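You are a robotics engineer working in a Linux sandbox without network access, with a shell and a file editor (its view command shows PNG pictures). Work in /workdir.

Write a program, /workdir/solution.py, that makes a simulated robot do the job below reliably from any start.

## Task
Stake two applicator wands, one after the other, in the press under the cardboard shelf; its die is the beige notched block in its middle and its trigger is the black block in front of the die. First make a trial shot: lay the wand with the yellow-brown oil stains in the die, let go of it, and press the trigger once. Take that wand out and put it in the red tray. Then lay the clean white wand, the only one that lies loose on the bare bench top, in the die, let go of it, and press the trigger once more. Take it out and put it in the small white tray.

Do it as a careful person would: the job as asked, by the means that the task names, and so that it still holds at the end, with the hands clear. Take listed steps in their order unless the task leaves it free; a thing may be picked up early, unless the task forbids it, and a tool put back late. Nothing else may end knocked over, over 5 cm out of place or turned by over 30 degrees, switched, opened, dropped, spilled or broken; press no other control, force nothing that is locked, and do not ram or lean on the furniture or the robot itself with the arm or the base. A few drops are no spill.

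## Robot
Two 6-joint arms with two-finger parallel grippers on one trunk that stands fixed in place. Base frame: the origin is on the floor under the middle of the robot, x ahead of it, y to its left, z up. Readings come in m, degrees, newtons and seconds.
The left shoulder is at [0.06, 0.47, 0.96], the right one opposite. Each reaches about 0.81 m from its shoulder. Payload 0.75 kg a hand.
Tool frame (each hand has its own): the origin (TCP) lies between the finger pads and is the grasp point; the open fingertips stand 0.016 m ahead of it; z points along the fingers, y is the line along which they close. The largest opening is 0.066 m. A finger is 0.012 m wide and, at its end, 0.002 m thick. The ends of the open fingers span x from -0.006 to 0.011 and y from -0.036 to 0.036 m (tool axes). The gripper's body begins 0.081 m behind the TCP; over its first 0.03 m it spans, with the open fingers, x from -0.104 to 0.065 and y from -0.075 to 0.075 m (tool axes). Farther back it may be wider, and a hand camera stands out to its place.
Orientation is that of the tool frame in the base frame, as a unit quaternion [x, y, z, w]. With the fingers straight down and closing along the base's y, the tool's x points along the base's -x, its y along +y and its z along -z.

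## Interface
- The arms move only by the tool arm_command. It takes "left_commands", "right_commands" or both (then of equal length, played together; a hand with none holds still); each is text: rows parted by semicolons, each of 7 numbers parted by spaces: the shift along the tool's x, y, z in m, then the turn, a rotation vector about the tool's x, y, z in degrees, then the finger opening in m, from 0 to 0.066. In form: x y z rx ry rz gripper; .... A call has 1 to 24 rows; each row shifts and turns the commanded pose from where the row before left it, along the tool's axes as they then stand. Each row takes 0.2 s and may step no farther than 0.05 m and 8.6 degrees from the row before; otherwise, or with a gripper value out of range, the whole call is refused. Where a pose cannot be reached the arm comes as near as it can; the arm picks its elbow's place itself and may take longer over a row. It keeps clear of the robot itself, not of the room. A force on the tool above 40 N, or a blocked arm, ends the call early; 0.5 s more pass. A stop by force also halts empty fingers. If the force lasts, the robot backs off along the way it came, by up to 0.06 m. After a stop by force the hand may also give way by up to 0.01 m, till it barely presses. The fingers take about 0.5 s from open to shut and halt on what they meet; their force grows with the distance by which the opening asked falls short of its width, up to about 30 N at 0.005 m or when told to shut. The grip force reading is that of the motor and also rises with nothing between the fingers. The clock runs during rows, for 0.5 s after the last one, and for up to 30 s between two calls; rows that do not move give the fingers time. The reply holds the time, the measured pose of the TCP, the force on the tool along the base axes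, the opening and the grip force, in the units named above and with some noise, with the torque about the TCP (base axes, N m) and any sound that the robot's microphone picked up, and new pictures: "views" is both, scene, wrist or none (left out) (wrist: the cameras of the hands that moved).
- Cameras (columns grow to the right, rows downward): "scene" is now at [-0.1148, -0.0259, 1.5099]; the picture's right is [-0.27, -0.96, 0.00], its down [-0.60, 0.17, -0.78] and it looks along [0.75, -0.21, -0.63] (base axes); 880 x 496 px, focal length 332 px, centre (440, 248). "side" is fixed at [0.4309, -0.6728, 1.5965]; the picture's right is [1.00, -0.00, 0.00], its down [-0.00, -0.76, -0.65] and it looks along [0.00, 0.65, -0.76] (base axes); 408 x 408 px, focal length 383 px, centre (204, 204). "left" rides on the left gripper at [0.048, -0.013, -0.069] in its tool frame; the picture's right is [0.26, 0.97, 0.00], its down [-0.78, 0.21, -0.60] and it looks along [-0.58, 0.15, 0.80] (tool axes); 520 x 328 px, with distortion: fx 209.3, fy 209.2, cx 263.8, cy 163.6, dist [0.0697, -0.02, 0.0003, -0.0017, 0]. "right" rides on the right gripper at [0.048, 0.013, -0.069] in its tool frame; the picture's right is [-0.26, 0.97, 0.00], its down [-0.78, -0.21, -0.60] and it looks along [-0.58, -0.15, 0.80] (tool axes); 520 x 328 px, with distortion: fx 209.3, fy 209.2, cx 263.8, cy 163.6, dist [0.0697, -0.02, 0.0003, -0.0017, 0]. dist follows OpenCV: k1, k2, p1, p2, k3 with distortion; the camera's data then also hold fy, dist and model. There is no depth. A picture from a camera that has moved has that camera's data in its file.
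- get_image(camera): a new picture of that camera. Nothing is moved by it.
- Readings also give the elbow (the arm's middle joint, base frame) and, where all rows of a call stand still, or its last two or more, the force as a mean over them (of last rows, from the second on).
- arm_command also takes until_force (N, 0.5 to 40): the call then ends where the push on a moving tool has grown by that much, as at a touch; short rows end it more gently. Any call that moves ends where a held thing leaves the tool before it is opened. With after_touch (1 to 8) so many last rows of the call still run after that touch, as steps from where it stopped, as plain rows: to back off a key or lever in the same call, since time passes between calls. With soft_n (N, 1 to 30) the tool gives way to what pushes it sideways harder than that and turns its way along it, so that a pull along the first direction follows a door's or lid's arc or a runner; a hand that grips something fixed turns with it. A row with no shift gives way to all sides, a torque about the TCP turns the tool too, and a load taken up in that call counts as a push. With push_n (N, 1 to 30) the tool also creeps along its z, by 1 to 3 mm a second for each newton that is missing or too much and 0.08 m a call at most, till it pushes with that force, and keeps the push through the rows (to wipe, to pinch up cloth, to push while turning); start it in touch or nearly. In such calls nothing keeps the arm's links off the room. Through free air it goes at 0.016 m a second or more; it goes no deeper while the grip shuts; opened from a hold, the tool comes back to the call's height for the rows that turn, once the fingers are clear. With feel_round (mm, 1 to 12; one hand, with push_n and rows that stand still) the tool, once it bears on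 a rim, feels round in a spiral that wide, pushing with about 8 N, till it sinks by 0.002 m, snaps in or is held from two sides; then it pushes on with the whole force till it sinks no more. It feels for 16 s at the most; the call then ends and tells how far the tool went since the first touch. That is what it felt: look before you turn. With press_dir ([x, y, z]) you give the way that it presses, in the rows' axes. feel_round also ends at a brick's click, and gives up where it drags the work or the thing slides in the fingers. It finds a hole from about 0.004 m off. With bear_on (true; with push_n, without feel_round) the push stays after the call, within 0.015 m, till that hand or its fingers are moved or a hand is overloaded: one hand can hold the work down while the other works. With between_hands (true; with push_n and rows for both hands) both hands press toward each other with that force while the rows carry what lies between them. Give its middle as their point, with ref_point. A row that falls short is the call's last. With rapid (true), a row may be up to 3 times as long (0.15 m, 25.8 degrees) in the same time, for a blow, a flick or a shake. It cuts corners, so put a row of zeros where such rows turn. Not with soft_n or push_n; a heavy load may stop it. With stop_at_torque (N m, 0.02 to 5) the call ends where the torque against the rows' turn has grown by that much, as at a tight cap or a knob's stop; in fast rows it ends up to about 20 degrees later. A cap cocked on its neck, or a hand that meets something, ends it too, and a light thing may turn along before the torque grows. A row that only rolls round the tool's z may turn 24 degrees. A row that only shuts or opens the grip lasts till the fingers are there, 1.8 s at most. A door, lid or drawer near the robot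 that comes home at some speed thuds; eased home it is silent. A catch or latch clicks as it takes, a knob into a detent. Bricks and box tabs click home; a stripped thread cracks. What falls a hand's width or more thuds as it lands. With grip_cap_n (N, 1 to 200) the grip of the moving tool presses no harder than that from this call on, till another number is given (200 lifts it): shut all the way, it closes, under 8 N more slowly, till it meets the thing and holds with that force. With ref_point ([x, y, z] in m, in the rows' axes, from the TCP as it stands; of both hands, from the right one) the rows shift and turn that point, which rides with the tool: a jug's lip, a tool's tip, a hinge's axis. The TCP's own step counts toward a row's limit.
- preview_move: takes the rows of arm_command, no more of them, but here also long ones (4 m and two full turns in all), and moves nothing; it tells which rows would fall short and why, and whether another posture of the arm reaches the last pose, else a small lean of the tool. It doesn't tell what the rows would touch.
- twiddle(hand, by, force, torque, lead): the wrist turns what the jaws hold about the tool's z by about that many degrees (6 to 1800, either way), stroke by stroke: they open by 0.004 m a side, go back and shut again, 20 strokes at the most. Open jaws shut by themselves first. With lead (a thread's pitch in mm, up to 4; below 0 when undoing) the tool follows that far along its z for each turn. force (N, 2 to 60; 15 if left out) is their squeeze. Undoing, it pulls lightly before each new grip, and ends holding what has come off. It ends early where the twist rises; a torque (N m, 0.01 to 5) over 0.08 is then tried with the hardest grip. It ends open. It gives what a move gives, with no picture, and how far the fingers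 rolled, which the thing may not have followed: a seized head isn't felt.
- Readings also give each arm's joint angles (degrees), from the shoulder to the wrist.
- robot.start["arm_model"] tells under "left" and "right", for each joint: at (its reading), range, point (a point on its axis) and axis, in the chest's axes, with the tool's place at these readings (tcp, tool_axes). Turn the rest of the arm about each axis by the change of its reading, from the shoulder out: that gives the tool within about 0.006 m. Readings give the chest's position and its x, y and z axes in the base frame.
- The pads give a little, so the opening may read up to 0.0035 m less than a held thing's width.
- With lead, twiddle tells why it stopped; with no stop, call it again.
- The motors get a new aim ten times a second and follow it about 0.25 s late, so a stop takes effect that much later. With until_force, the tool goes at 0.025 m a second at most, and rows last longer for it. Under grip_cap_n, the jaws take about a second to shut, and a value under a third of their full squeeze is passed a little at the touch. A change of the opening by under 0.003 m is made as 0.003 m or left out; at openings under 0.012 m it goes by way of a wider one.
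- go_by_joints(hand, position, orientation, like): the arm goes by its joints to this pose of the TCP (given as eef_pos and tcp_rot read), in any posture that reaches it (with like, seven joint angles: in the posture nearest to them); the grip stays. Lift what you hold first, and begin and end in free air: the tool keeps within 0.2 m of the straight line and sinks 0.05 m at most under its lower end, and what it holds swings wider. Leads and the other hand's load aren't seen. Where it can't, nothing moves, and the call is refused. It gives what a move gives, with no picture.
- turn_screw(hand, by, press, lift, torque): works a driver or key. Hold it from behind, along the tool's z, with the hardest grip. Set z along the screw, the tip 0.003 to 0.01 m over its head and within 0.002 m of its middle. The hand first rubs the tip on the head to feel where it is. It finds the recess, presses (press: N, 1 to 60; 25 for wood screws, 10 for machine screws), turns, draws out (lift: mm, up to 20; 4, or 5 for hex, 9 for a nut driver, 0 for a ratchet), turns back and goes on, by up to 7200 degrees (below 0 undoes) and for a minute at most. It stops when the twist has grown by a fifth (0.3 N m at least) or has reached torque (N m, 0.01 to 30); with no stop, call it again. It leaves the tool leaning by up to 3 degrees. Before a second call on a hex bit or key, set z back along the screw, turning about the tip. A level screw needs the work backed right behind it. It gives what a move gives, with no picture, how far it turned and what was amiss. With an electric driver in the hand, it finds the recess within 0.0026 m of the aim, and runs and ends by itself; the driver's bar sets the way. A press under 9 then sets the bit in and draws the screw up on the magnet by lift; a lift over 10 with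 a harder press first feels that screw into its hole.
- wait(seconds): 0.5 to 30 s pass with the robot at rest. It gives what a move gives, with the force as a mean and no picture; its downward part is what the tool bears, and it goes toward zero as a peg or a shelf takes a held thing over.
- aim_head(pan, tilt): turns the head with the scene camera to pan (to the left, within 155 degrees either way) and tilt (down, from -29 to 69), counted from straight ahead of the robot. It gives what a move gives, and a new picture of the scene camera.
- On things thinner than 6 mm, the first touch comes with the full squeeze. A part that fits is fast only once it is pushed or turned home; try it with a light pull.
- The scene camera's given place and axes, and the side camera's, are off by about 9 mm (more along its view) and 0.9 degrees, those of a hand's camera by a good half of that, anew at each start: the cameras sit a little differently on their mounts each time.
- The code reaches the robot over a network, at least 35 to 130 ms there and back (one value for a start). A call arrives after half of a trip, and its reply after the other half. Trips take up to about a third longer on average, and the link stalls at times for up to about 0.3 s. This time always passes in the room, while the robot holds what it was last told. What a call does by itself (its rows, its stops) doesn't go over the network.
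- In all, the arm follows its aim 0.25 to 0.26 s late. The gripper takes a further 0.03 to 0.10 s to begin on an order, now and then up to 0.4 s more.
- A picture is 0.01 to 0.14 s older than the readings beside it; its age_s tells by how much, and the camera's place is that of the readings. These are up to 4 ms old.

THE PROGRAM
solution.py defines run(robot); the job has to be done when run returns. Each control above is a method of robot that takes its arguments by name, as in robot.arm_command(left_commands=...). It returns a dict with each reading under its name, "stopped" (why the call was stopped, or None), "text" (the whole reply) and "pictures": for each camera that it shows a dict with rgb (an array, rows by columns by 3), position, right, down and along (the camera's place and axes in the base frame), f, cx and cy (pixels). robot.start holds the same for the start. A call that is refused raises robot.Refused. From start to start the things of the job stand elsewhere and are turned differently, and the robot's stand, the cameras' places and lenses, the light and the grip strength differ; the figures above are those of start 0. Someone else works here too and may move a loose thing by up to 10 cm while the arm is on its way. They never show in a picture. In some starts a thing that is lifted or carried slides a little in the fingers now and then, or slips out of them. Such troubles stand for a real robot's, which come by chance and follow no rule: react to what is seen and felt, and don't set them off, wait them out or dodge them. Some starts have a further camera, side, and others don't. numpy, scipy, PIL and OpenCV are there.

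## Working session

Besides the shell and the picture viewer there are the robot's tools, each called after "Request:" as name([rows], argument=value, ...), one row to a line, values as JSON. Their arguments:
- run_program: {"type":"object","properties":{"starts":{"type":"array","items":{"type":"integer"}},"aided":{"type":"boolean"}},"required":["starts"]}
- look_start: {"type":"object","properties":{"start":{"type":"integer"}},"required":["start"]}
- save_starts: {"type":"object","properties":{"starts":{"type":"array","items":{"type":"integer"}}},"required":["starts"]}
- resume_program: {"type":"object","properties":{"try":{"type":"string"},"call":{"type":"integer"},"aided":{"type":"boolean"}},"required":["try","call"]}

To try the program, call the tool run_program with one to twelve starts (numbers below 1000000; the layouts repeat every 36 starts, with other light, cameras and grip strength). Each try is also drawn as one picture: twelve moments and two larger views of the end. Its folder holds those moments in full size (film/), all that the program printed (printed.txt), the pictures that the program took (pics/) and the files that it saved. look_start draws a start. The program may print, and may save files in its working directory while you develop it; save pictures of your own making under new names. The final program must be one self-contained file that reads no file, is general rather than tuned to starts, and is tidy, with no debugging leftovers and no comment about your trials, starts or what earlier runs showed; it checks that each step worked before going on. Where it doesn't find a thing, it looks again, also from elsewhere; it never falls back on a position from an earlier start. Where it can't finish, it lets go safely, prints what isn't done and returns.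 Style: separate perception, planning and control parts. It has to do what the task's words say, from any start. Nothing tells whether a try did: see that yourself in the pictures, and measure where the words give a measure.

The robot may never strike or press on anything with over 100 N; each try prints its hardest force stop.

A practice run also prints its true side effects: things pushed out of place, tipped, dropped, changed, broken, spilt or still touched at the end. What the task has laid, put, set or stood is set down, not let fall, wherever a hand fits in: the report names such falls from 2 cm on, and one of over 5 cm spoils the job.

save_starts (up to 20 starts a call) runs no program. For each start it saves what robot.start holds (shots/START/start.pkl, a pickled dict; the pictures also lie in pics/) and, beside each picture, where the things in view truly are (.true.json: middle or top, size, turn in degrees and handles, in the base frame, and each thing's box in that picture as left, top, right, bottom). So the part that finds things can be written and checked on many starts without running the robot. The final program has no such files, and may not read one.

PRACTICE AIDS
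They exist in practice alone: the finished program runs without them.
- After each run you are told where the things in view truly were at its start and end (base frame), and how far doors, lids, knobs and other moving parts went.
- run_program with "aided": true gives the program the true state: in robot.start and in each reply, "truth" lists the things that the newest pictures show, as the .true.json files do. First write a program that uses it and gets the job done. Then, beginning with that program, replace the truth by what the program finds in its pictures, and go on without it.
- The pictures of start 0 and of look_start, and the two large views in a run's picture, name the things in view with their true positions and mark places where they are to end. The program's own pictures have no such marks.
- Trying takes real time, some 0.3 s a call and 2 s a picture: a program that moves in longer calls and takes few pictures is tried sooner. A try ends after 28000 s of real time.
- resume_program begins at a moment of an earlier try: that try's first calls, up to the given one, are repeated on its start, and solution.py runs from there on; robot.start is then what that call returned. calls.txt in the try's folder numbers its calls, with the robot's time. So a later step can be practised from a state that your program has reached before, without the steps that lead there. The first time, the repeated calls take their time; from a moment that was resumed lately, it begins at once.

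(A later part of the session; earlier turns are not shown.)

```bash
cd /workdir && cat src/1_geometry.py src/3_planning.py
```

```text
"""Stake two applicator wands in the press and sort them into their trays.

The parts, in order: geometry, perception, planning, control, the job.

Lengths are in metres and angles in radians unless said otherwise; poses are 4 x 4 matrices.
The station frame is fixed to the press: its origin lies on the bench top under the middle of
a laid wand's body, x runs along the die's notch towards the shelf, y to the left and z up.
A wand's frame sits in the middle of its cap, with x towards the tip.
"""
import contextlib
import functools
import itertools
from collections import namedtuple

import cv2
import numpy as np
from numpy.linalg import inv, norm
from scipy.spatial.transform import Rotation

# ======================================================================================
# Geometry
# ======================================================================================
MM = 0.001
DEG = np.pi / 180
SHOULDER = {"left": np.array([0.06, 0.47, 0.96]), "right": np.array([0.06, -0.47, 0.96])}
UPPER_ARM, FOREARM, HAND = 0.3059, 0.3, 0.1997
WIDE_OPEN = 0.066


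def frame(rotation=np.eye(3), position=(0, 0, 0)):
    pose = np.eye(4)
    pose[:3, :3], pose[:3, 3] = rotation, position
    return pose


def shift(x=0.0, y=0.0, z=0.0):
    return frame(position=(x, y, z))


def rot_x(angle):
    c, s = np.cos(angle), np.sin(angle)
    return np.array([[1, 0, 0], [0, c, -s], [0, s, c]])


def rot_y(angle):
    c, s = np.cos(angle), np.sin(angle)
    return np.array([[c, 0, s], [0, 1, 0], [-s, 0, c]])


def rot_z(angle):
    c, s = np.cos(angle), np.sin(angle)
    return np.array([[c, -s, 0], [s, c, 0], [0, 0, 1]])


def nudge(step):
    """The pose of a shift (three numbers) and a rotation vector (three more)."""
    return frame(cv2.Rodrigues(np.array(step[3:], float))[0], step[:3])


def step_of(pose):
    return np.r_[pose[:3, 3], Rotation.from_matrix(pose[:3, :3]).as_rotvec()]


def transform(pose, points):
    return np.asarray(points) @ pose[:3, :3].T + pose[:3, 3]


def heading(pose):
    return np.arctan2(pose[1, 0], pose[0, 0])


def dip_of(pose):
    return -np.arcsin(pose[2, 0])


def level(pose):
    return frame(rot_z(heading(pose)), pose[:3, 3])


def attitude(yaw, pitch=0.0, roll=0.0):
    """Fingers down with the camera towards yaw, then pointing forward by pitch, left by roll."""
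    return rot_z(yaw) @ rot_x(roll) @ rot_y(-pitch) @ np.diag([1.0, -1.0, -1.0])


def forward(side, joints):
    """The tool's pose in the base frame for azimuth, shoulder, elbow, roll, bend and spin."""
    upper = rot_z(joints[0]) @ rot_y(joints[1])
    fore = upper @ rot_y(joints[2])
    tool = fore @ rot_z(joints[3]) @ rot_y(joints[4]) @ rot_z(joints[5])
    return frame(tool, SHOULDER[side] + UPPER_ARM * upper[:, 2] + FOREARM * fore[:, 2]
                 + HAND * tool[:, 2])


def inverse(side, pose):
    """The joint angles for a pose in the base frame; the elbow is straight if it is too far."""
    wrist = pose[:3, 3] - HAND * pose[:3, 2] - SHOULDER[side]
    reach = norm(wrist)
    cosine = (reach ** 2 - UPPER_ARM ** 2 - FOREARM ** 2) / (2 * UPPER_ARM * FOREARM)
    elbow = np.arccos(np.clip(cosine, -1, 1))
    azimuth = np.arctan2(wrist[1], wrist[0])
    shoulder = np.arccos(wrist[2] / reach) - np.arctan2(
        FOREARM * np.sin(elbow), UPPER_ARM + FOREARM * np.cos(elbow))
    hand = (rot_z(azimuth) @ rot_y(shoulder + elbow)).T @ pose[:3, :3]
    return np.array([azimuth, shoulder, elbow, np.arctan2(hand[1, 2], hand[0, 2]),
                     np.arccos(np.clip(hand[2, 2], -1, 1)), np.arctan2(hand[2, 1], -hand[2, 0])])


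def read_pose(reply, side):
    return frame(Rotation.from_quat(reply[side + "_tcp_rot"]).as_matrix(), reply[side + "_eef_pos"])


# The shapes of the things. Boxes are given as x from, x to, y from, y to, z from, z to.
DIE = MM * np.array([
    [16.8, 34.9, 4.0, 24.5, 10.4, 51.0],
    [16.8, 34.9, -12.7, -4.0, 10.4, 51.0],
    [16.8, 34.9, -29.0, -17.2, 10.4, 51.0],
    [16.8, 34.9, -54.5, -34.6, 10.4, 51.0],
    [16.8, 34.9, -54.5, 24.5, 10.4, 44.1]])
TRIGGER = MM * np.array([-23.1, 1.5, -35.9, 12.0, 10.4, 37.0])
BACK_STOP = MM * np.array([51.3, 57.1, -37.6, 5.7, 11.2, 66.0])
BRACKETS = MM * np.array([[4.5, 51.5, 62.4, 85.7, 12.1, 78.3], [4.5, 51.5, -115.9, -91.8, 12.1, 78.3]])
BASE_PLATE = MM * np.array([-37, 130, -172, 143, 0, 10.7])
WORKPLACE = np.vstack([DIE, TRIGGER, BACK_STOP, BRACKETS, BASE_PLATE, MM * np.array([
    [-65, 900, -1200, 1200, -60, 0],                                  # bench top
    [-27, 60, 62, 211, 0, 26], [-27, 60, -237, -92, 0, 26],           # feet and bolts
    [4, 72, 87, 211, 0, 70], [4, 72, -237, -115, 0, 70],              # cylinders
    [35, 75, 90, 141, 0, 125], [35, 75, -169, -120, 0, 125],          # air fittings
    [-20, 52, 203, 213, 0, 65], [-20, 52, -239, -229, 0, 65],         # guards
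    [-20, 4, 120, 211, 0, 43], [-20, 4, -237, -150, 0, 43],
    [70, 432, -270, 340, 121, 150], [105, 432, -265, 315, 146, 260],  # loose shelf and its load
    [72, 432, -237, 204, 0, 125], [72, 432, 204, 296, 0, 65],         # under the shelf
    [225, 300, -355, -265, 0, 70],                                    # air valve
    [-18, 18, 402, 438, 0, 27], [60, 210, 450, 550, 0, 42],           # odds and ends
    [-30, 125, 550, 700, 0, 190]])])                                  # fan

CAP_RADIUS, CAP_HALF = 9 * MM, 10.5 * MM
STEM_PROFILE = MM * np.array([[10.5, 2.5], [43.5, 2.35], [51.5, 2.25], [59.5, 1.85], [64.8, 1.1]])  # x, radius
WAND_TIP = 65.5 * MM
WAND_LEAN = 6.3 * DEG  # a loose wand lies either level or leaning this much on its tip
TRAY_FLOOR = 3 * MM

FINGER_END = 15.7 * MM                  # tool z of the fingers' ends
FINGER_SPAN = (-1.2 * MM, 8.5 * MM)     # tool x of the ends' lower and upper corner
FINGER_FLARE = (-0.36, 0.2)             # how those two edges run out in x, per length
FINGER_GAPE, FINGER_SWELL = 0.1, 0.44   # how the inner and the outer face run out in y
FINGER_THICKNESS = 2 * MM


def floor_under(points):
    """The height of the bench or of what stands on it under each point; -1 beyond the bench."""
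    boxes = WORKPLACE[WORKPLACE[:, 4] < 0.1]
    places = points[..., None, :2]
    over = ((places > boxes[:, 0:4:2]) & (places < boxes[:, 1:4:2])).all(-1)
    return np.where(over, boxes[:, 5], -1).max(-1)


# ======================================================================================
# Planning: grips, stances and routes that the arm reaches with room to spare
# ======================================================================================
HAND_BODY = MM * np.array([[-20, 24, -75, 75, -103, -79], [24, 42, -46, 46, -102, -79],
                           [42, 66, -26, 26, -101, -77], [-125, -20, -27, 27, -140, -96],
                           [-40, 30, -33, 33, -230, -103]])
JOINT_RANGE = DEG * np.array([[-170, -85, 17, -170, 12, -171], [170, 78, 150, 170, 122, 171]])
EASY_ELBOW = 36 * DEG  # a straighter arm moves jerkily and misreads forces

# In the die the stem lies in the notch, the tip at the back stop and the cap on the trigger.
LAID = shift(BACK_STOP[0] - WAND_TIP, 0, TRIGGER[5] + CAP_RADIUS)
BUTTON = np.array([-11 * MM, -24 * MM, TRIGGER[5]])  # where the trigger is free beside the cap
GRIP_DEPTH = 4.5 * MM                                # of the fingertips below the cap's axis
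GRIP_GAP = 26 * MM                                   # the fingers' opening round a cap
SET_GAP = 2.5 * MM                                   # under a wand when it is let go
# A light touch fires the trigger, so the wand is let go with its stem in the notch and its cap raised.
LAYING_GAP, LAYING_DIP = 6 * MM, 5 * DEG
HOVER = 45 * MM
UP = np.array([0.0, 0.0, 1.0])


def skin(box, spacing=15 * MM):
    """Points on the faces of a box."""
    ranges = box.reshape(3, 2)
    points = np.array(list(itertools.product(*(np.linspace(a, b, 2 + int((b - a) / spacing))
                                               for a, b in ranges))))
    return points[(points[..., None] == ranges).any((1, 2))]


HAND_SKIN = np.vstack([skin(box) for box in HAND_BODY])
WAND_SKIN = np.vstack(WAND.hulls())


@functools.lru_cache(maxsize=None)
def hand_points(opening):
    """Points on the hand, each with a margin that grows with its distance from the fingertips."""
    backs = MM * np.array([0, 3, 6, 10, 15, 20, 27, 35, 45, 55, 65, 80])
    fingers = np.vstack(FingerShape(opening).hulls(backs))
    fingers[:, 1] = fingers[:, 1].clip(-opening / 2 - 26 * MM, opening / 2 + 26 * MM)
    points = np.vstack([fingers, HAND_SKIN])
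    return points, 0.08 * norm(points[:, [0, 2]] - (0, FINGER_END), axis=1)


def distances(points, pose, boxes, most=40 * MM):
    """How far each point is from the nearest box (below zero inside one)."""
    local = transform(inv(pose), points)
    boxes = boxes[((boxes[:, 0::2] < local.max(0) + most) & (boxes[:, 1::2] > local.min(0) - most)).all(1)]
    outside = np.maximum(boxes[:, 0::2] - local[:, None], local[:, None] - boxes[:, 1::2])
    return (norm(outside.clip(0), axis=2) + outside.max(2).clip(max=0)).min(1, initial=most)


def tray_boxes(tray):
    (x, y), (u, v) = tray.half, tray.half - 5 * MM
    return np.array([[u, x, -y, y, 0, tray.level], [-x, -u, -y, y, 0, tray.level],
                     [-x, x, v, y, 0, tray.level], [-x, x, -y, -v, 0, tray.level],
                     [-x, x, -y, y, 0, TRAY_FLOOR]])


def spare_in(tray, place, wand):
    """How far a wand is within a tray's rim."""
    return (tray.half - np.abs(transform(inv(place) @ wand, WAND_SKIN)[:, :2])).min()


def in_die(wand, behind=12 * MM):
    """Whether a wand lies in the notch, at most that far behind the back stop."""
    return (LAID[0, 3] - wand[0, 3] < behind and abs(transform(wand, (40 * MM, 0, 0))[1]) < 2.5 * MM
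            and abs(heading(wand)) < 7 * DEG and abs(dip_of(wand)) < 3 * DEG)


def hold_of(pitch, reverse=False):
    """A wand's pose in the tool when its cap is taken with the fingers leaning by pitch."""
    turn = attitude(0, pitch)
    spot = np.array([6 * MM * np.sin(pitch), 0, np.ptp(FINGER_SPAN) / 2 * abs(np.sin(pitch)) - GRIP_DEPTH])
    return inv(frame(rot_z(np.pi * reverse)) @ frame(turn, spot - turn @ (np.mean(FINGER_SPAN), 0, FINGER_END)))


def resting(spot, dip, height):
    """A wand's pose at a spot with its tip dipped and its lowest point at this height."""
    wand = level(spot) @ frame(rot_y(dip))
    return shift(z=height - transform(wand, WAND_SKIN)[:, 2].min()) @ wand


def lying(wand, dip):
    """The pose of a wand at this spot and dip when its cap rests on what is under it."""
    wand = level(wand) @ frame(rot_y(dip))
    return shift(z=floor_under(wand[:3, 3]) - transform(wand, WAND.hulls()[0])[:, 2].min()) @ wand


def way_out(tool):
    """The shift, for each unit of height, that draws open fingers straight off a cap."""
    way = UP - tool[:3, 1] * tool[2, 1]
    return way / way[2]


def way_back(tool):
    """The shift, for each unit of height, that draws the hand back along its fingers."""
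    return tool[:3, 2] / tool[2, 2]


def backed(tool, height, way=UP):
    return shift(*way * height) @ tool


def off_trigger(tool, gap):
    """The pose raised, by a little at most, to give open fingers this gap over the trigger."""
    room = distances(transform(tool, hand_points(GRIP_GAP)[0]), np.eye(4), TRIGGER[None]).min()
    return backed(tool, np.clip(gap - room, 0, 4 * MM))


def within_range(joints, grace=0.0):
    return bool(((joints > JOINT_RANGE[0] - grace) & (joints < JOINT_RANGE[1] + grace)).all())


class Planner:
    """Plans for one arm. All poses are in the station frame."""

    def __init__(self, estimator):
        self.estimator = estimator
        self.outward = 1 if estimator.side == "left" else -1
        self.obstacles = {"workplace": (np.eye(4), WORKPLACE)}

    def reaches(self, tool):
        return within_range(self.estimator.joints(tool))

    def room(self, points, margins=0.0):
        return min((distances(points, *obstacle) - margins).min() for obstacle in self.obstacles.values())

    def hand_room(self, tool, opening=GRIP_GAP):
        points, margins = hand_points(round(opening, 3))
        return self.room(transform(tool, points), margins)

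    def room_to_work(self, tool, least, ways):
        """The room for coming to this pose and leaving it by these ways; -1 unless over the least."""
        stages = [(tool, GRIP_GAP), (backed(tool, HOVER, ways[-1]), WIDE_OPEN),
                  (backed(tool, HOVER / 2, ways[0]), GRIP_GAP), (backed(tool, HOVER, ways[0]), GRIP_GAP)]
        room, first = 1.0, self.estimator.joints(tool)
        for pose, opening in stages:
            joints = self.estimator.joints(pose)
            if not within_range(joints) or np.abs(joints - first).max() > 60 * DEG:
                return -1.0
            room = min(room, self.hand_room(pose, opening))
            if room <= least:
                return -1.0
        return room

    def easiest(self, tools):
        """The first of these poses that leaves the elbow well bent, else the best of them."""
        options = []
        for tool in tools:
            options.append((self.estimator.joints(tool)[2], tool))
            if options[-1][0] > EASY_ELBOW:
                break
        return max(options, key=lambda option: option[0], default=(0, None))[1]

    def stance(self, wand, hold, least_room=0.0, most_roll=30):
        """The tool's pose with little roll round a wand at which it can come down and rise again."""
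        tools = (wand @ frame(rot_x(roll * DEG)) @ inv(hold)
                 for roll in sorted(range(-most_roll, most_roll + 1, 2), key=abs))
        return self.easiest(tool for tool in tools if self.room_to_work(tool, least_room, (UP, way_out(tool))) > -1)

    def die_pitches(self):
        """The leans of the fingers with which this arm reaches the die best."""
        costs = {}
        for pitch in DEG * np.array([35, 30, 40, 25, 20]):
            tool = self.stance(LAID, hold_of(pitch), -8 * MM)
            if tool is not None:
                costs[pitch] = max(abs(tool[2, 1]), 0.1) + max(EASY_ELBOW - self.estimator.joints(tool)[2], 0)
        return [pitch for pitch, cost in costs.items() if cost < min(costs.values()) + 0.07]

    def laying_holds(self, wand):
        """The holds with which a loose wand can be both taken and laid in the die."""
        return self.holds_for(wand, np.add(self.die_pitches(), LAYING_DIP))

    def laying_stance(self, hold):
        """The tool's pose for letting a wand go in the die."""
        tool = self.stance(resting(LAID, LAYING_DIP, TRIGGER[5] + LAYING_GAP), hold, -6 * MM)
        return None if tool is None else off_trigger(tool, 6.5 * MM)

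    def taking_hold(self):
        return hold_of(self.die_pitches()[0])

    def trigger_stance(self):
        """The tool's pose with its shut fingers touching the trigger beside the cap."""
        corner = shift(-FINGER_SPAN[0], 0, -FINGER_END)
        return self.easiest(frame(attitude(0, 30 * DEG, -self.outward * roll * DEG), BUTTON) @ corner
                            for roll in range(4, 31, 2))

    def holds_for(self, wand, pitches, reverses=(False,)):
        """Those of the holds with which a loose wand can be taken."""
        holds = [hold_of(pitch, reverse) for pitch in pitches for reverse in reverses]
        return [hold for hold in holds if self.stance(wand, hold, most_roll=12) is not None]

    def all_holds(self, wand):
        return self.holds_for(wand, DEG * np.array([10, 20, 0, -10, 30, 40, -20]), (False, True))

    def set_down(self, wand, holds):
        """One of the holds and a pose for letting a wand go where it can be taken anew for the die."""
        die_hold = hold_of(self.die_pitches()[0] + LAYING_DIP)
        for spot in self.bench_spots(wand):
            if self.stance(spot, die_hold, 3 * MM, 0) is not None:
                for dip, hold in itertools.product((0, -10, -20), holds):
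                    pose = resting(spot, dip * DEG, SET_GAP)
                    if self.stance(pose, hold, 3 * MM, 8) is not None:
                        return hold, pose
        return None

    def bench_spots(self, wand):
        """Poses for a wand on the free bench beside the press, the handiest first."""
        spots = [frame(rot_z(turn * DEG), (x, self.outward * y, CAP_RADIUS)) for turn in range(-75, 76, 15)
                 for x in (-0.025, -0.015, -0.005, 0.01, 0.025) for y in np.arange(0.27, 0.45, 0.015)]
        spots = [spot for spot in spots if self.room(transform(shift(z=0.018) @ spot, WAND_SKIN)) > 17 * MM]

        def cost(spot):
            after_rolling = spot[0, 3] - 0.04 * abs(spot[1, 0])
            return norm(spot[:2, 3] - wand[:2, 3]) + 0.03 * abs(heading(spot)) + 4 * max(-0.025 - after_rolling, 0)

        return sorted(spots, key=cost)

    def tray_stance(self, tray, place, hold):
        """The tool's pose for laying a held wand down in a tray: low, level, central and with room."""
        options = []
        for dip, turn, ahead, aside in itertools.product(
                (0, 10, 20), range(0, 360, 10), (-40, -32, -24, -12), (0, -8, 8, -16, 16)):
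            spot = place @ frame(rot_z(turn * DEG)) @ shift(ahead * MM, aside * MM)
            wand = resting(spot, dip * DEG, TRAY_FLOOR + SET_GAP)
            spare = spare_in(tray, place, wand)
            if spare > 8 * MM:
                cost = 0.4 * dip + max(20 - spare / MM, 0) + 3 * abs(heading(wand))
                options += [(cost + 0.2 * abs(roll) + lift, wand, roll, lift)
                            for roll in range(-24, 25, 8) for lift in ((0, 9) if dip == 0 else (0,))]
        best_cost, best = 60, None
        for cost, wand, roll, lift in sorted(options, key=lambda option: option[0]):
            if cost > best_cost:
                break
            tool = backed(wand @ frame(rot_x(roll * DEG)) @ inv(hold), lift * MM)
            cost += 10 * (self.outward * self.estimator.joints(tool)[5] < 0)  # the wrist must unwind
            least = max(5 - (best_cost - cost) / 3, -1)
            room = self.room_to_work(tool, least * MM, (way_back(tool),)) if least < 5 and tool[2, 2] < -0.5 else -1
            if room > -1:
                best_cost, best = cost + 3 * max(5 - room / MM, 0), tool
        return best

    def side_stands(self, wand, tool):
        """Two poses that are rolled from this one to either side round a wand."""
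        def rolled(angles):
            return [wand @ frame(rot_x(angle * DEG)) @ inv(wand) @ tool for angle in angles]

        spin, least = self.estimator.joints(tool)[5], min(self.hand_room(tool, WIDE_OPEN), 6 * MM)
        return [next((stand for stand in rolled(sign * np.array([16, 12, 8, 4]))
                      if self.reaches(stand) and abs(self.estimator.joints(stand)[5] - spin) < np.pi
                      and self.hand_room(stand, WIDE_OPEN) >= least), tool) for sign in (1, -1)]

    def segment(self, start, goal, stride=0.025):
        """Poses on a straight line if the joints allow it, else on the arc that they make together."""
        first, last = self.estimator.joints(start), self.estimator.joints(goal)
        count = int(max(norm(goal[:3, 3] - start[:3, 3]) / stride, np.abs(last - first).max() / (8 * DEG))) + 1
        arc = [self.estimator.tool(joints) for joints in np.linspace(first, last, count + 1)[1:]]
        line = [frame(pose[:3, :3], point)
                for pose, point in zip(arc, np.linspace(start[:3, 3], goal[:3, 3], count + 1)[1:])]
        joints = np.array([first] + [self.estimator.joints(pose) for pose in line])
        smooth = np.abs(np.diff(joints, axis=0)).max() < 25 * DEG and within_range(joints[1:-1], 3 * DEG)
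        return line if smooth else arc

    def route(self, start, goal, opening, hold=None):
        """A way through free air: straight if that has room, else over raised and drawn back poses."""
        def room(tool):
            wand_room = 1.0 if hold is None else self.room(transform(tool @ hold, WAND_SKIN))
            return min(self.hand_room(tool, opening), wand_room)

        def shortfall(tool):
            wanted = min(12 * MM, *(gap + 0.2 * norm(tool[:3, 3] - end[:3, 3]) - 4 * MM for gap, end in ends))
            return (wanted - room(tool)) / max(wanted, 6 * MM)

        def raised(tool, height, limit=1.0):
            return frame(tool[:3, :3], (min(tool[0, 3], limit), tool[1, 3], max(tool[2, 3], height)))

        ends = [(room(start), start), (room(goal), goal)]
        best = (1.0, None)
        heights, limits = (0.0, 0.095, 0.11, 0.14, 0.18, 0.24), (1.0, -0.02, -0.035, -0.05)
        for height, limit in [*itertools.product(heights, limits), *itertools.product(heights, (-0.09,))]:
            corners = [start, raised(start, height), raised(start, height, limit),
                       raised(goal, height, limit), raised(goal, height), goal]
            path = [pose for leg in zip(corners, corners[1:]) if not np.allclose(*leg)
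                    for pose in self.segment(*leg)] or [goal]
            if within_range(np.array([self.estimator.joints(pose) for pose in path]), 4 * DEG):
                best = min(best, (max(map(shortfall, path)), path), key=lambda option: option[0])
                if best[0] <= 0:
                    break
        return best[1]
```

```bash
cd /workdir && cat src/2_perception.py
```

```text
# ======================================================================================
# Perception: outlines of known shapes are fitted to the edges in the hand cameras' pictures
# ======================================================================================
def along(start, end, spacing):
    """Points on a straight edge, without its ends, each with the edge's direction."""
    start, run = np.array(start), np.subtract(end, start)
    count = max(2, int(norm(run) / spacing))
    share = (np.arange(count) + 1) / (count + 1)
    return np.c_[start + np.outer(share, run), np.tile(run / norm(run), (count, 1))]


class Shape:
    """A thing's edges as an eye sees them, and how they show in a picture."""
    contrast = 10.0  # the slope of a clear edge
    tolerance = 0.8  # how many pixels an edge may be off
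    signed = False   # whether each edge has its brighter side on its right
    level = 0.0      # the height of the plane in which the shape is searched for


class BlockShape(Shape):
    """A body made of boxes."""

    def __init__(self, boxes):
        self.low, self.high = boxes[:, 0::2], boxes[:, 1::2]
        self.level = np.median(self.high[:, 2])
        edges = []
        for box, axis in itertools.product(boxes.reshape(-1, 3, 2), range(3)):
            across = [a for a in range(3) if a != axis]
            sides = list(itertools.product((0, 1), repeat=2))
            probes = np.zeros((4, 3))
            probes[:, across] = (np.array(sides) - 0.5) * 0.2 * MM
            for side in sides:
                ends = box.T.copy()
                ends[:, across] = box[across, side]
                edge = along(*ends, np.ptp(box, axis=1).min() / 15 + MM)
                near = edge[:, None, None, :3] + probes[:, None]
                filled = ((near > self.low) & (near < self.high)).all(3).any(2).sum(1)
                edges.append(edge[filled % 2 == 1])
        self.all_edges = np.vstack(edges)

    def edges(self, eye):
        points = self.all_edges[:, None, :3]
        cuts = np.array([self.low + 2e-5 - points, self.high - 2e-5 - points]) / (eye - points)
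        enter, leave = cuts.min(0).max(2), cuts.max(0).min(2)
        return self.all_edges[~((enter < leave) & (leave > 0)).any(1)]


class WandShape(Shape):
    """A cup-like cap with a thin stem and a pointed tip. The outline has the wand on its left."""
    contrast = 4.5

    def edges(self, eye):
        facing, distance = np.arctan2(eye[2], eye[1]), np.hypot(eye[1], eye[2])

        def surface(x, radius, turn):
            return x, radius * np.cos(facing + turn), radius * np.sin(facing + turn)

        def outline(profile):
            lines = []
            for sign, piece in itertools.product((1, -1), zip(profile, profile[1:])):
                ends = [surface(x, r, sign * np.arccos(min(r / distance, 1))) for x, r in piece]
                lines.append(along(*ends[::sign], 1.5 * MM))
            return np.vstack(lines)

        edges = [outline([(-CAP_HALF + MM, CAP_RADIUS), (CAP_HALF, CAP_RADIUS)])]
        for x in (-CAP_HALF, CAP_HALF):
            whole = eye[0] / x > 1
            turns = np.arange(-175, 180, 10) * DEG if whole else np.arange(-65, 70, 10) * DEG
            rim = np.array([surface(x, CAP_RADIUS, t) + surface(0, -np.sign(x), t + np.pi / 2) for t in turns])
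            edges.append(rim[np.abs(turns) < 155 * DEG] if x > 0 else rim)
        stem = outline(STEM_PROFILE)
        edges.append(stem[stem[:, 0] > CAP_HALF + max(CAP_HALF - eye[0], 0) * CAP_RADIUS / distance])
        edges.append(np.tile(surface(WAND_TIP, 0, 0) + surface(0, 1, np.pi / 2), (3, 1)))
        return np.vstack(edges)

    @staticmethod
    def hulls():
        """Clouds of points round the cap and round the stem."""
        ring = np.array([(0, np.cos(t), np.sin(t)) for t in np.arange(0, 360, 30) * DEG])
        cap = [ring * CAP_RADIUS + (x, 0, 0) for x in (-CAP_HALF, 0, CAP_HALF)]
        stem = [ring[::3] * np.interp(x, *STEM_PROFILE.T) + (x, 0, 0)
                for x in np.linspace(CAP_HALF, WAND_TIP, 12)]
        return [np.vstack(cap), np.vstack(stem)]


class TrayShape(Shape):
    """An open tray, known by its rim: by the outer edge, or by both edges if the rim is bright."""
    contrast = 5.0
    tolerance = 1.3

    def __init__(self, name, length, width, height, bright):
        self.name, self.half, self.level, self.signed = name, np.array([length, width]) / 2, height, bright
        sides = []
        for inset, sense in [(0.1 * MM, -1), (3 * MM, 1)][:1 + bright]:
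            corners = [np.r_[(self.half - inset) * corner, height]
                       for corner in ((1, 1), (-1, 1), (-1, -1), (1, -1))[::sense]]
            sides += [along(corners[k - 1], corners[k], 4 * MM)[2:-2] for k in range(4)]
        self.rim = np.vstack(sides)

    def edges(self, eye):
        return self.rim


class FingerShape(Shape):
    """The two fingers at some opening, in the tool frame."""
    contrast = 8.0
    level = FINGER_END

    def __init__(self, opening):
        self.opening = opening

    def corner(self, upper, outer, back):
        """A corner of the cross section of the finger on the +y side, that far from its end."""
        y = FINGER_THICKNESS + FINGER_SWELL * back if outer else FINGER_GAPE * back
        return np.array([FINGER_SPAN[upper] + FINGER_FLARE[upper] * back, self.opening / 2 + y,
                         FINGER_END - back])

    def edges(self, eye):
        one = np.vstack([along(self.corner(1, 1, 0), self.corner(1, 1, 28 * MM), MM),
                         along(self.corner(1, 0, 0), self.corner(0, 0, 0), MM / 2),
                         along(self.corner(0, 0, 0), self.corner(0, 0, 35 * MM), MM)])
        return np.vstack([one, one * (1, -1, 1, 1, -1, 1)])

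    def hulls(self, backs=(0, 20 * MM, 40 * MM, 60 * MM)):
        one = np.array([self.corner(*k) for k in itertools.product((0, 1), (0, 1), backs)])
        return [one, one * (1, -1, 1)]


BRIGHT_AND_YELLOW = np.array([[0.4, 2.4], [0.4, 1.2], [0.4, -3.6]])
PRESS = BlockShape(np.vstack([DIE, TRIGGER, BACK_STOP, BRACKETS]))
WAND = WandShape()
RED_TRAY = TrayShape("red tray", 0.150, 0.110, 0.035, bright=False)
WHITE_TRAY = TrayShape("white tray", 0.125, 0.080, 0.020, bright=True)


def in_sight(shape, eye):
    """A shape's edge points as an eye sees them, thinned out where they look crowded."""
    edges = shape.edges(eye)
    rays = edges[:, :3] - eye
    spread = norm(np.cross(rays, edges[:, 3:]), axis=1) / norm(rays, axis=1)
    return edges[np.diff(np.floor(np.cumsum(np.minimum(spread * 1.2, 1))), prepend=0) > 0]


def flatten(shape, rotation, eye, cell):
    """Some edge points of a turned shape, with the cells and normals (as complex numbers)
    at which the eye sees them against the shape's level plane."""
    edges = in_sight(shape, eye @ rotation)
    edges = edges[::1 + len(edges) // 130]
    flat = []
    for points in (edges[:, :3], edges[:, :3] + 1e-4 * edges[:, 3:]):
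        rays = points @ rotation.T - eye
        flat.append((eye + rays * ((shape.level - eye[2]) / rays[:, 2:]))[:, :2] / cell)
    normals = np.exp(1j * np.angle((flat[1] - flat[0]) @ (1j, -1)))
    return edges, flat[0].clip(-250, 250).round().astype(int), np.complex64(normals)


def edge_match(edges, slopes):
    """How well the picture's slopes (by edge point, place and colour) lie across an outline."""
    return (slopes.real ** 2 - slopes.imag ** 2).mean(0).sum(1)


def wand_match(edges, slopes):
    """How well both a cap and a stem stand out on all sides, as brighter, yellower or darker."""
    slopes = np.concatenate([slopes, -slopes[..., :1]], 2)
    inward = slopes.real - np.abs(slopes.imag)

    def stands_out(*parts):
        means = np.array([inward[part].sum(0) / max(part.sum(), 1) for part in parts])
        return (0.8 * means.min(0) + 0.2 * means.mean(0)).max(1).clip(0)

    x, lengthwise, side = edges[:, 0], np.abs(edges[:, 3]) > 0.5, edges[:, 3] > 0
    cap, stem = lengthwise & (x < CAP_HALF), lengthwise & (x > CAP_HALF) & (x < 50 * MM)
    rear = ~lengthwise & (x < 0) & (edges[:, 2] > 0)
    return np.sqrt(stands_out(cap & side, cap & ~side, rear) * stands_out(stem & side, stem & ~side))


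def spread(extent, step):
    """Values from -extent to extent, about a step apart."""
    count = round(extent / step)
    return np.linspace(-extent, extent, 2 * count + 1) if count else np.zeros(1)


def gradients(image, blur):
    smooth = cv2.GaussianBlur(image.astype(np.float32), (0, 0), blur)
    return cv2.Sobel(smooth, -1, 1, 0) / 8, cv2.Sobel(smooth, -1, 0, 1) / 8


def sample(image, pixels):
    pixels = pixels.astype(np.float32)
    return cv2.remap(image, pixels[..., 0], pixels[..., 1], cv2.INTER_CUBIC,
                     borderMode=cv2.BORDER_REPLICATE)


class View:
    """A hand camera's picture with the readings that go with it. Poses here are the camera's."""

    def __init__(self, reply, side):
        data = reply["pictures"][side]
        self.rgb = np.asarray(data["rgb"])
        self.focal = np.array([data["f"], data.get("fy", data["f"])])
        self.centre = np.array([data["cx"], data["cy"]])
        self.lens = data.get("dist", np.zeros(5))
        self.joints = inverse(side, read_pose(reply, side))
        self.fingers = FingerShape(reply[side + "_opening"])
        self.slopes = gradients(self.rgb @ BRIGHT_AND_YELLOW, 1.0)
        self.uncover()

    def project(self, points):
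        x, y = np.moveaxis(points[..., :2] / np.maximum(points[..., 2:], MM), -1, 0).clip(-4, 4)
        k1, k2, p1, p2 = self.lens[:4]
        r2 = np.minimum(x * x + y * y, 3)
        gain = 1 + r2 * (k1 + r2 * k2)
        return np.stack([x * gain + 2 * p1 * x * y + p2 * (r2 + 2 * x * x),
                         y * gain + 2 * p2 * x * y + p1 * (r2 + 2 * y * y)], -1) * self.focal + self.centre

    def uncover(self):
        self.hidden = np.zeros(self.rgb.shape[:2], np.uint8)

    def cover(self, shape, pose):
        """Leave out what this shape hides."""
        for hull in shape.hulls():
            outline = cv2.convexHull(self.project(transform(pose, hull)).round().astype(np.int32))
            cv2.fillConvexPoly(self.hidden, outline, 1)
            cv2.polylines(self.hidden, [outline], True, 1, 5)

    def shows(self, points, unhidden=True):
        pixels = self.project(points).round().astype(int)
        inside = ((pixels > 2) & (pixels < np.subtract(self.rgb.shape[1::-1], 3))).all(-1)
        return inside & ~(unhidden & self.hidden[pixels[..., 1] * inside, pixels[..., 0] * inside].astype(bool))

    def colours(self, points):
        return sample(self.rgb, self.project(points)[None])[0].astype(float)

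    def outline(self, shape, pose):
        """A shape's edge points that are in sight, their pixels, and the normals there."""
        edges = in_sight(shape, inv(pose)[:3, 3])
        edges = edges[self.shows(transform(pose, edges[:, :3]))]
        pixels = self.project(transform(pose, edges[:, :3]))
        runs = self.project(transform(pose, edges[:, :3] + 1e-4 * edges[:, 3:])) - pixels
        return edges[:, :3], pixels, runs[:, ::-1] * (-1, 1) / (norm(runs, axis=1)[:, None] + 1e-12)

    def share(self, shape, pose):
        """How much of a shape's outline is in the picture and not hidden."""
        return self.shows(transform(pose, in_sight(shape, inv(pose)[:3, 3])[:, :3])).mean()

    def snap(self, shape, pixels, normals, radius):
        """The picture's nearest clear edge along each normal, and how clear it is (0 to 1)."""
        if not len(pixels):
            return pixels, np.zeros(0)
        steps = np.arange(-radius - 0.25, radius + 0.3, 0.25)
        lines = pixels[:, None] + normals[:, None] * steps[:, None]
        du, dv = (sample(slope, lines) for slope in self.slopes)
        nu, nv = normals.T[:, :, None, None]
        across, askew = du * nu + dv * nv, du * nv - dv * nu
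        if shape.signed:
            across, askew = across[..., :1].clip(0), askew[..., :1]
        across, askew = norm(across, axis=2), norm(askew, axis=2)
        peak = (across[:, 1:-1] >= across[:, 2:]) & (across[:, 1:-1] > across[:, :-2])
        strength = np.pad(np.where(peak, (across - askew)[:, 1:-1], 0), ((0, 0), (1, 1)))
        best = np.argmax(np.minimum(strength, 2 * shape.contrast) * np.exp(-(steps / radius) ** 2), 1)
        rows = np.arange(len(pixels))
        return lines[rows, best], np.clip((strength[rows, best] - 1) / (shape.contrast - 1), 0, 1)

    def search(self, shape, pose, span, turns=(0.0,), lifts=(0.0,), count=1, match=edge_match,
               allowed=None):
        """The scores and poses of the best matches among shifts in the shape's plane, turns, lifts."""
        tiles = np.ceil(np.divide(span, 0.25 * norm(pose[:3, 3]))).astype(int)
        half = np.divide(span, tiles)
        found = []
        for i, j, lift in itertools.product(*(range(1 - n, n, 2) for n in tiles), lifts):
            found += self._search_tile(shape, pose, np.r_[half * (i, j), lift], half, turns, match, allowed)
        chosen = []
        for score, place in sorted(found, key=lambda item: -item[0]):
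            if len(chosen) < count and all(norm(place[:2, 3] - other[:2, 3]) > 10 * MM
                                           or place[:3, 0] @ other[:3, 0] < 0.8 for _, other in chosen):
                chosen.append((score, place))
        return [(score, pose @ place) for score, place in chosen]

    def _search_tile(self, shape, pose, middle, half, turns, match, allowed):
        """Slide the outline over a part of the picture that is redrawn as from above."""
        eye = inv(pose)[:3, 3] - middle
        if transform(pose, middle)[2] < 0.4 * norm(eye):
            return []
        cell = norm(eye) / self.focal[0]
        outlines = [flatten(shape, rot_z(turn), eye, cell) for turn in turns]
        rim = max(np.abs(cells).max() for _, cells, _ in outlines) + 1
        xs, ys = (np.arange(-n, n + 1) * cell for n in (half / cell + rim + 1).astype(int))
        plane = np.stack(np.broadcast_arrays(xs, ys[:, None], shape.level), -1) + middle
        places = plane[rim:-rim:2, rim:-rim:2] - (0, 0, shape.level)
        usable = self.shows(transform(pose, places), False) & (allowed is None or allowed(places))
        if not usable.any():
            return []
        points = transform(pose, plane)
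        dx, dy = gradients(sample(self.rgb, self.project(points)) @ BRIGHT_AND_YELLOW, 1.3)
        gain = self.shows(points)[..., None] / np.sqrt(dx * dx + dy * dy + 10)
        field = np.complex64((dx + 1j * dy) * gain)
        rows, columns = 2 * np.array(np.nonzero(usable)) + rim
        found = []
        for turn, (edge_points, cells, normals) in zip(turns, outlines):
            slopes = field[rows + cells[:, 1:], columns + cells[:, :1]] * normals.conj()[:, None, None]
            scores = match(edge_points, slopes)
            found.append((scores.max(), frame(rot_z(turn), places[usable][scores.argmax()])))
        return found


Fit = namedtuple("Fit", "quality state covariance anchors")
OFFSETS, SWAY, MOUNT, STATION, LYING, HELD = (slice(k, k + 6) for k in range(0, 36, 6))
SWAY_SPREAD = 0.25 * DEG


def best_of(fits):
    return max(fits, key=lambda fit: fit.quality, default=Fit(0.0, None, None, None))


class Estimator:
    """A Kalman filter for one arm and what its camera sees.

    Its state holds the errors of the joint readings (a lasting part, and a sway that changes
    with the posture) and small corrections to four anchor poses: the camera's mount on the
    tool, the station in the base frame, a thing that lies in the station, and a held wand.
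    """

    def __init__(self, side, start):
        self.side = side
        self.state, self.covariance = np.zeros(36), np.eye(36)
        self.covariance[OFFSETS, OFFSETS] = np.diag(np.array([1.2, 1.2, 1.2, 2.5, 2.5, 3.5]) * DEG) ** 2
        self.covariance[SWAY, SWAY] = np.eye(6) * SWAY_SPREAD ** 2
        self.anchors = {block.start: np.eye(4) for block in (MOUNT, STATION, LYING, HELD)}
        self.last_joints = inverse(side, read_pose(start, side))
        data = start["pictures"][side]
        axes = Rotation.from_matrix(np.array([data["right"], data["down"], data["along"]]).T)
        self.set(MOUNT, inv(read_pose(start, side)) @ frame(axes.as_matrix(), data["position"]),
                 (5, 5, 5, 0.4, 0.4, 0.4))

    def set(self, block, pose, spread):
        """Begin anew for one pose; the spread is in millimetres and degrees, in its own axes."""
        self.anchors = {**self.anchors, block.start: pose}
        self.state, self.covariance = self.state.copy(), self.covariance.copy()
        self.state[block] = self.covariance[block] = self.covariance[:, block] = 0
        self.covariance[block, block] = np.diag(np.multiply(spread, [MM] * 3 + [DEG] * 3)) ** 2

    def pose(self, block, state=None):
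        return self.anchors[block.start] @ nudge((self.state if state is None else state)[block])

    def tool(self, joints, state=None):
        """Where the tool truly is in the station at these joint readings."""
        state = self.state if state is None else state
        return inv(self.pose(STATION, state)) @ forward(self.side, joints + state[OFFSETS] + state[SWAY])

    def joints(self, tool):
        """The joint readings that put the tool at this pose in the station."""
        return inverse(self.side, self.pose(STATION) @ tool) - self.state[OFFSETS] - self.state[SWAY]

    def seen(self, view, block, state=None):
        """The pose in the camera of the fingers (MOUNT), the press (STATION) or a thing."""
        camera = self.pose(MOUNT, state)
        if block in (STATION, LYING):
            camera = self.tool(view.joints, state) @ camera
        return inv(camera) @ self.pose(block, state) if block in (LYING, HELD) else inv(camera)

    def advance(self, view):
        """Let the sway fade with the way that the arm has come since the last picture."""
        keep = np.exp(-0.005 - norm(view.joints - self.last_joints) / (40 * DEG))
        fade = np.ones(36)
        fade[SWAY] = keep
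        self.state, self.covariance = self.state * fade, self.covariance * np.outer(fade, fade)
        self.covariance[SWAY, SWAY] += np.eye(6) * (1 - keep ** 2) * SWAY_SPREAD ** 2
        self.last_joints = view.joints

    def fit(self, view, shape, block, guess=None):
        """Fit a shape's outline, from a guess of its pose in the camera. Nothing is kept yet."""
        state, prior = self.state.copy(), inv(self.covariance)
        free = np.eye(36)[block.start if block in (MOUNT, HELD) else 0:block.stop]
        for radius in ([] if guess is None else [0, 0]) + [5, 3, 2, 1.5, 1.5]:
            pose = self.seen(view, block, state) if radius else guess
            points, pixels, normals = view.outline(shape, pose)
            if len(points) < 20:
                return Fit(0.0, self.state, self.covariance, self.anchors)
            clear = np.ones(len(points))
            if radius:
                pixels, clear = view.snap(shape, pixels, normals, radius)

            def misses(trial):
                found = view.project(transform(self.seen(view, block, trial), points))
                return ((found - pixels) * normals).sum(1)

            miss = misses(state)
            slopes = np.array([misses(state + step) - miss for step in free * 1e-6]).T @ free / 1e-6
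            for _ in range(3):
                weight = clear / (1 + (miss / max(0.5, radius / 4)) ** 2) if radius else clear
                information = prior + slopes.T * weight @ slopes
                step = -np.linalg.solve(information, slopes.T @ (weight * miss) + prior @ (state - self.state))
                state, miss = state + step, miss + slopes @ step
        return Fit(np.mean(clear * (np.abs(miss) < shape.tolerance)), state, inv(information), self.anchors)

    def snapshot(self):
        return Fit(0.0, self.state, self.covariance, self.anchors)

    def keep(self, fit):
        _, self.state, self.covariance, self.anchors = fit


class Observer:
    """Finds and follows the things of the job in one hand's pictures. Poses are the station's."""

    def __init__(self, estimator):
        self.estimator = estimator

    def match(self, view, shape, block, span, turn=0.0, lift=0.0):
        """The best fit of a shape near where it is expected."""
        estimator = self.estimator
        found = view.search(shape, estimator.seen(view, block), (span, span), spread(turn, 3 * DEG),
                            spread(lift, 4 * MM), 2, wand_match if shape is WAND else edge_match)
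        return best_of(estimator.fit(view, shape, block, guess) for guess in [None] + [pose for _, pose in found])

    def accept(self, fit, least):
        if fit.quality > least:
            self.estimator.keep(fit)
        return fit.quality > least

    def take_in(self, view, holding):
        """Learn from a new picture where the fingers and a held wand are, and mask them."""
        estimator = self.estimator
        estimator.advance(view)
        if view.fingers.opening > WIDE_OPEN - 3 * MM:
            self.accept(self.match(view, view.fingers, MOUNT, 16 * MM, lift=16 * MM), 0.6)
        view.cover(view.fingers, estimator.seen(view, MOUNT))
        if holding:
            hold = estimator.pose(HELD)
            estimator.set(HELD, hold, (6, 0.5, 3, 0.1, 10, 2))
            slid = self.match(view, WAND, HELD, 12 * MM)
            estimator.set(HELD, hold, (3, 0.3, 0.2, 0.1, 0.2, 1))
            firm = self.match(view, WAND, HELD, 6 * MM)
            if not self.accept(slid, max(firm.quality + 0.2, 0.6)):
                self.accept(firm, 0.4)
            view.cover(WAND, estimator.seen(view, HELD))

    def find_press(self, view, expected):
        """Search a wide area for the press. Tells whether the station has been found."""
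        estimator = self.estimator
        estimator.set(STATION, expected, (100, 100, 5, 0.1, 0.1, 1))
        rough = view.search(PRESS, estimator.seen(view, STATION), (0.09, 0.13), spread(6 * DEG, 3 * DEG),
                            spread(0.02, 0.01), 6)
        fine = [view.search(PRESS, pose, (0.012, 0.012), spread(4 * DEG, 2 * DEG), spread(0.015, 0.005))
                for _, pose in rough]
        return self.accept(best_of(estimator.fit(view, PRESS, STATION, found[0][1]) for found in fine if found), 0.45)

    def follow_press(self, view, span, wand=None):
        """Fit the press anew, leaving out a wand that may lie in it."""
        hidden = view.hidden.copy()
        if wand is not None:
            view.cover(WAND, self.estimator.seen(view, STATION) @ wand)
        found = self.accept(self.match(view, PRESS, STATION, span, lift=span / 2), 0.4)
        view.hidden = hidden
        return found

    def find_tray(self, view, tray, middle):
        """The pose of a tray that stands on the bench round this point, or None."""
        def on_bench(places):
            return np.all([floor_under(places + middle + (x, y, 0)) == 0
                           for x, y in itertools.product((-0.025, 0.025), repeat=2)], 0)

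        camera, before = self.estimator.seen(view, STATION), self.estimator.snapshot()
        options = []
        for score, pose in view.search(tray, camera @ shift(*middle), (0.19, 0.19), spread(88 * DEG, 4 * DEG),
                                       count=4, allowed=on_bench):
            options.append((score * self.match_tray(view, tray, inv(camera) @ pose).quality, pose))
            self.estimator.keep(before)
        merit, pose = max(options, key=lambda option: option[0], default=(0, None))
        found = merit > 0.55 and view.share(tray, pose) > 0.7
        return self.follow_tray(view, tray, inv(camera) @ pose) if found else None

    def match_tray(self, view, tray, place):
        self.estimator.set(LYING, place, (10, 10, 2, 0.5, 0.5, 5))
        return self.match(view, tray, LYING, 10 * MM, 3 * DEG)

    def follow_tray(self, view, tray, place):
        if not self.accept(self.match_tray(view, tray, place), 0.5):
            return None
        place = level(self.estimator.pose(LYING))
        return shift(z=-place[2, 3]) @ place

    def find_wand(self, view, middle, stained):
        """The pose of a stained or a clean wand that lies on the bench or the press, or None."""
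        camera = self.estimator.seen(view, STATION)
        for floor in (0.0, BASE_PLATE[5], TRIGGER[5]):
            found = view.search(WAND, camera @ shift(*middle, floor + CAP_RADIUS), (0.11, 0.13),
                                np.arange(0, 360, 6) * DEG, count=4, match=wand_match,
                                allowed=lambda places: floor_under(places[..., :2] + middle) == floor)
            for score, pose in found:
                before = self.estimator.snapshot()
                wand = self.follow_wand(view, 6 * MM, 6 * DEG, inv(camera) @ pose, 0.68) if score > 0.3 else None
                if wand is not None and self.looks_like(view, stained):
                    return wand
                self.estimator.keep(before)
        return None

    def follow_wand(self, view, span, turn=0.0, near=None, least=0.5):
        """The pose of the wand that was last seen, or of one that is roughly near a pose, or None."""
        if near is not None:
            self.estimator.set(LYING, near, (10, 10, 3, 0.1, 7, 10))
        found = self.accept(self.match(view, WAND, LYING, span, turn), least)
        return self.estimator.pose(LYING) if found else None

    def sight_wand(self, view, near):
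        """A wand's rough pose and the normal of the plane through it and the camera, or None."""
        estimator, before = self.estimator, self.estimator.snapshot()
        camera = inv(estimator.seen(view, STATION))
        found = self.follow_wand(view, 25 * MM, 18 * DEG, near, 0.6)
        wand = camera @ estimator.seen(view, LYING)
        estimator.keep(before)
        return None if found is None else (found, np.cross(wand[:3, 3] - camera[:3, 3], wand[:3, 0]))

    def looks_like(self, view, stained):
        """Whether the wand last fitted may be the stained one, or the clean one, by its colour."""
        def yellowness(spots, percentile):
            colours = view.colours(transform(self.estimator.seen(view, LYING), MM * np.array(spots))) + 5
            return np.percentile(np.log(colours[:, 0] / colours[:, 2]), percentile)

        body = [(x, y, 8) for x in range(-8, 9, 2) for y in (-5, -2, 2, 5)] + [(x, 0, 2) for x in range(14, 40)]
        ground = [(x, y, -9) for x in range(15, 60, 3) for y in (-14, -9, 9, 14)]
        tint = yellowness(body, 75) - yellowness(ground, 35)
        return tint > 0.07 if stained else tint < 0.11
```

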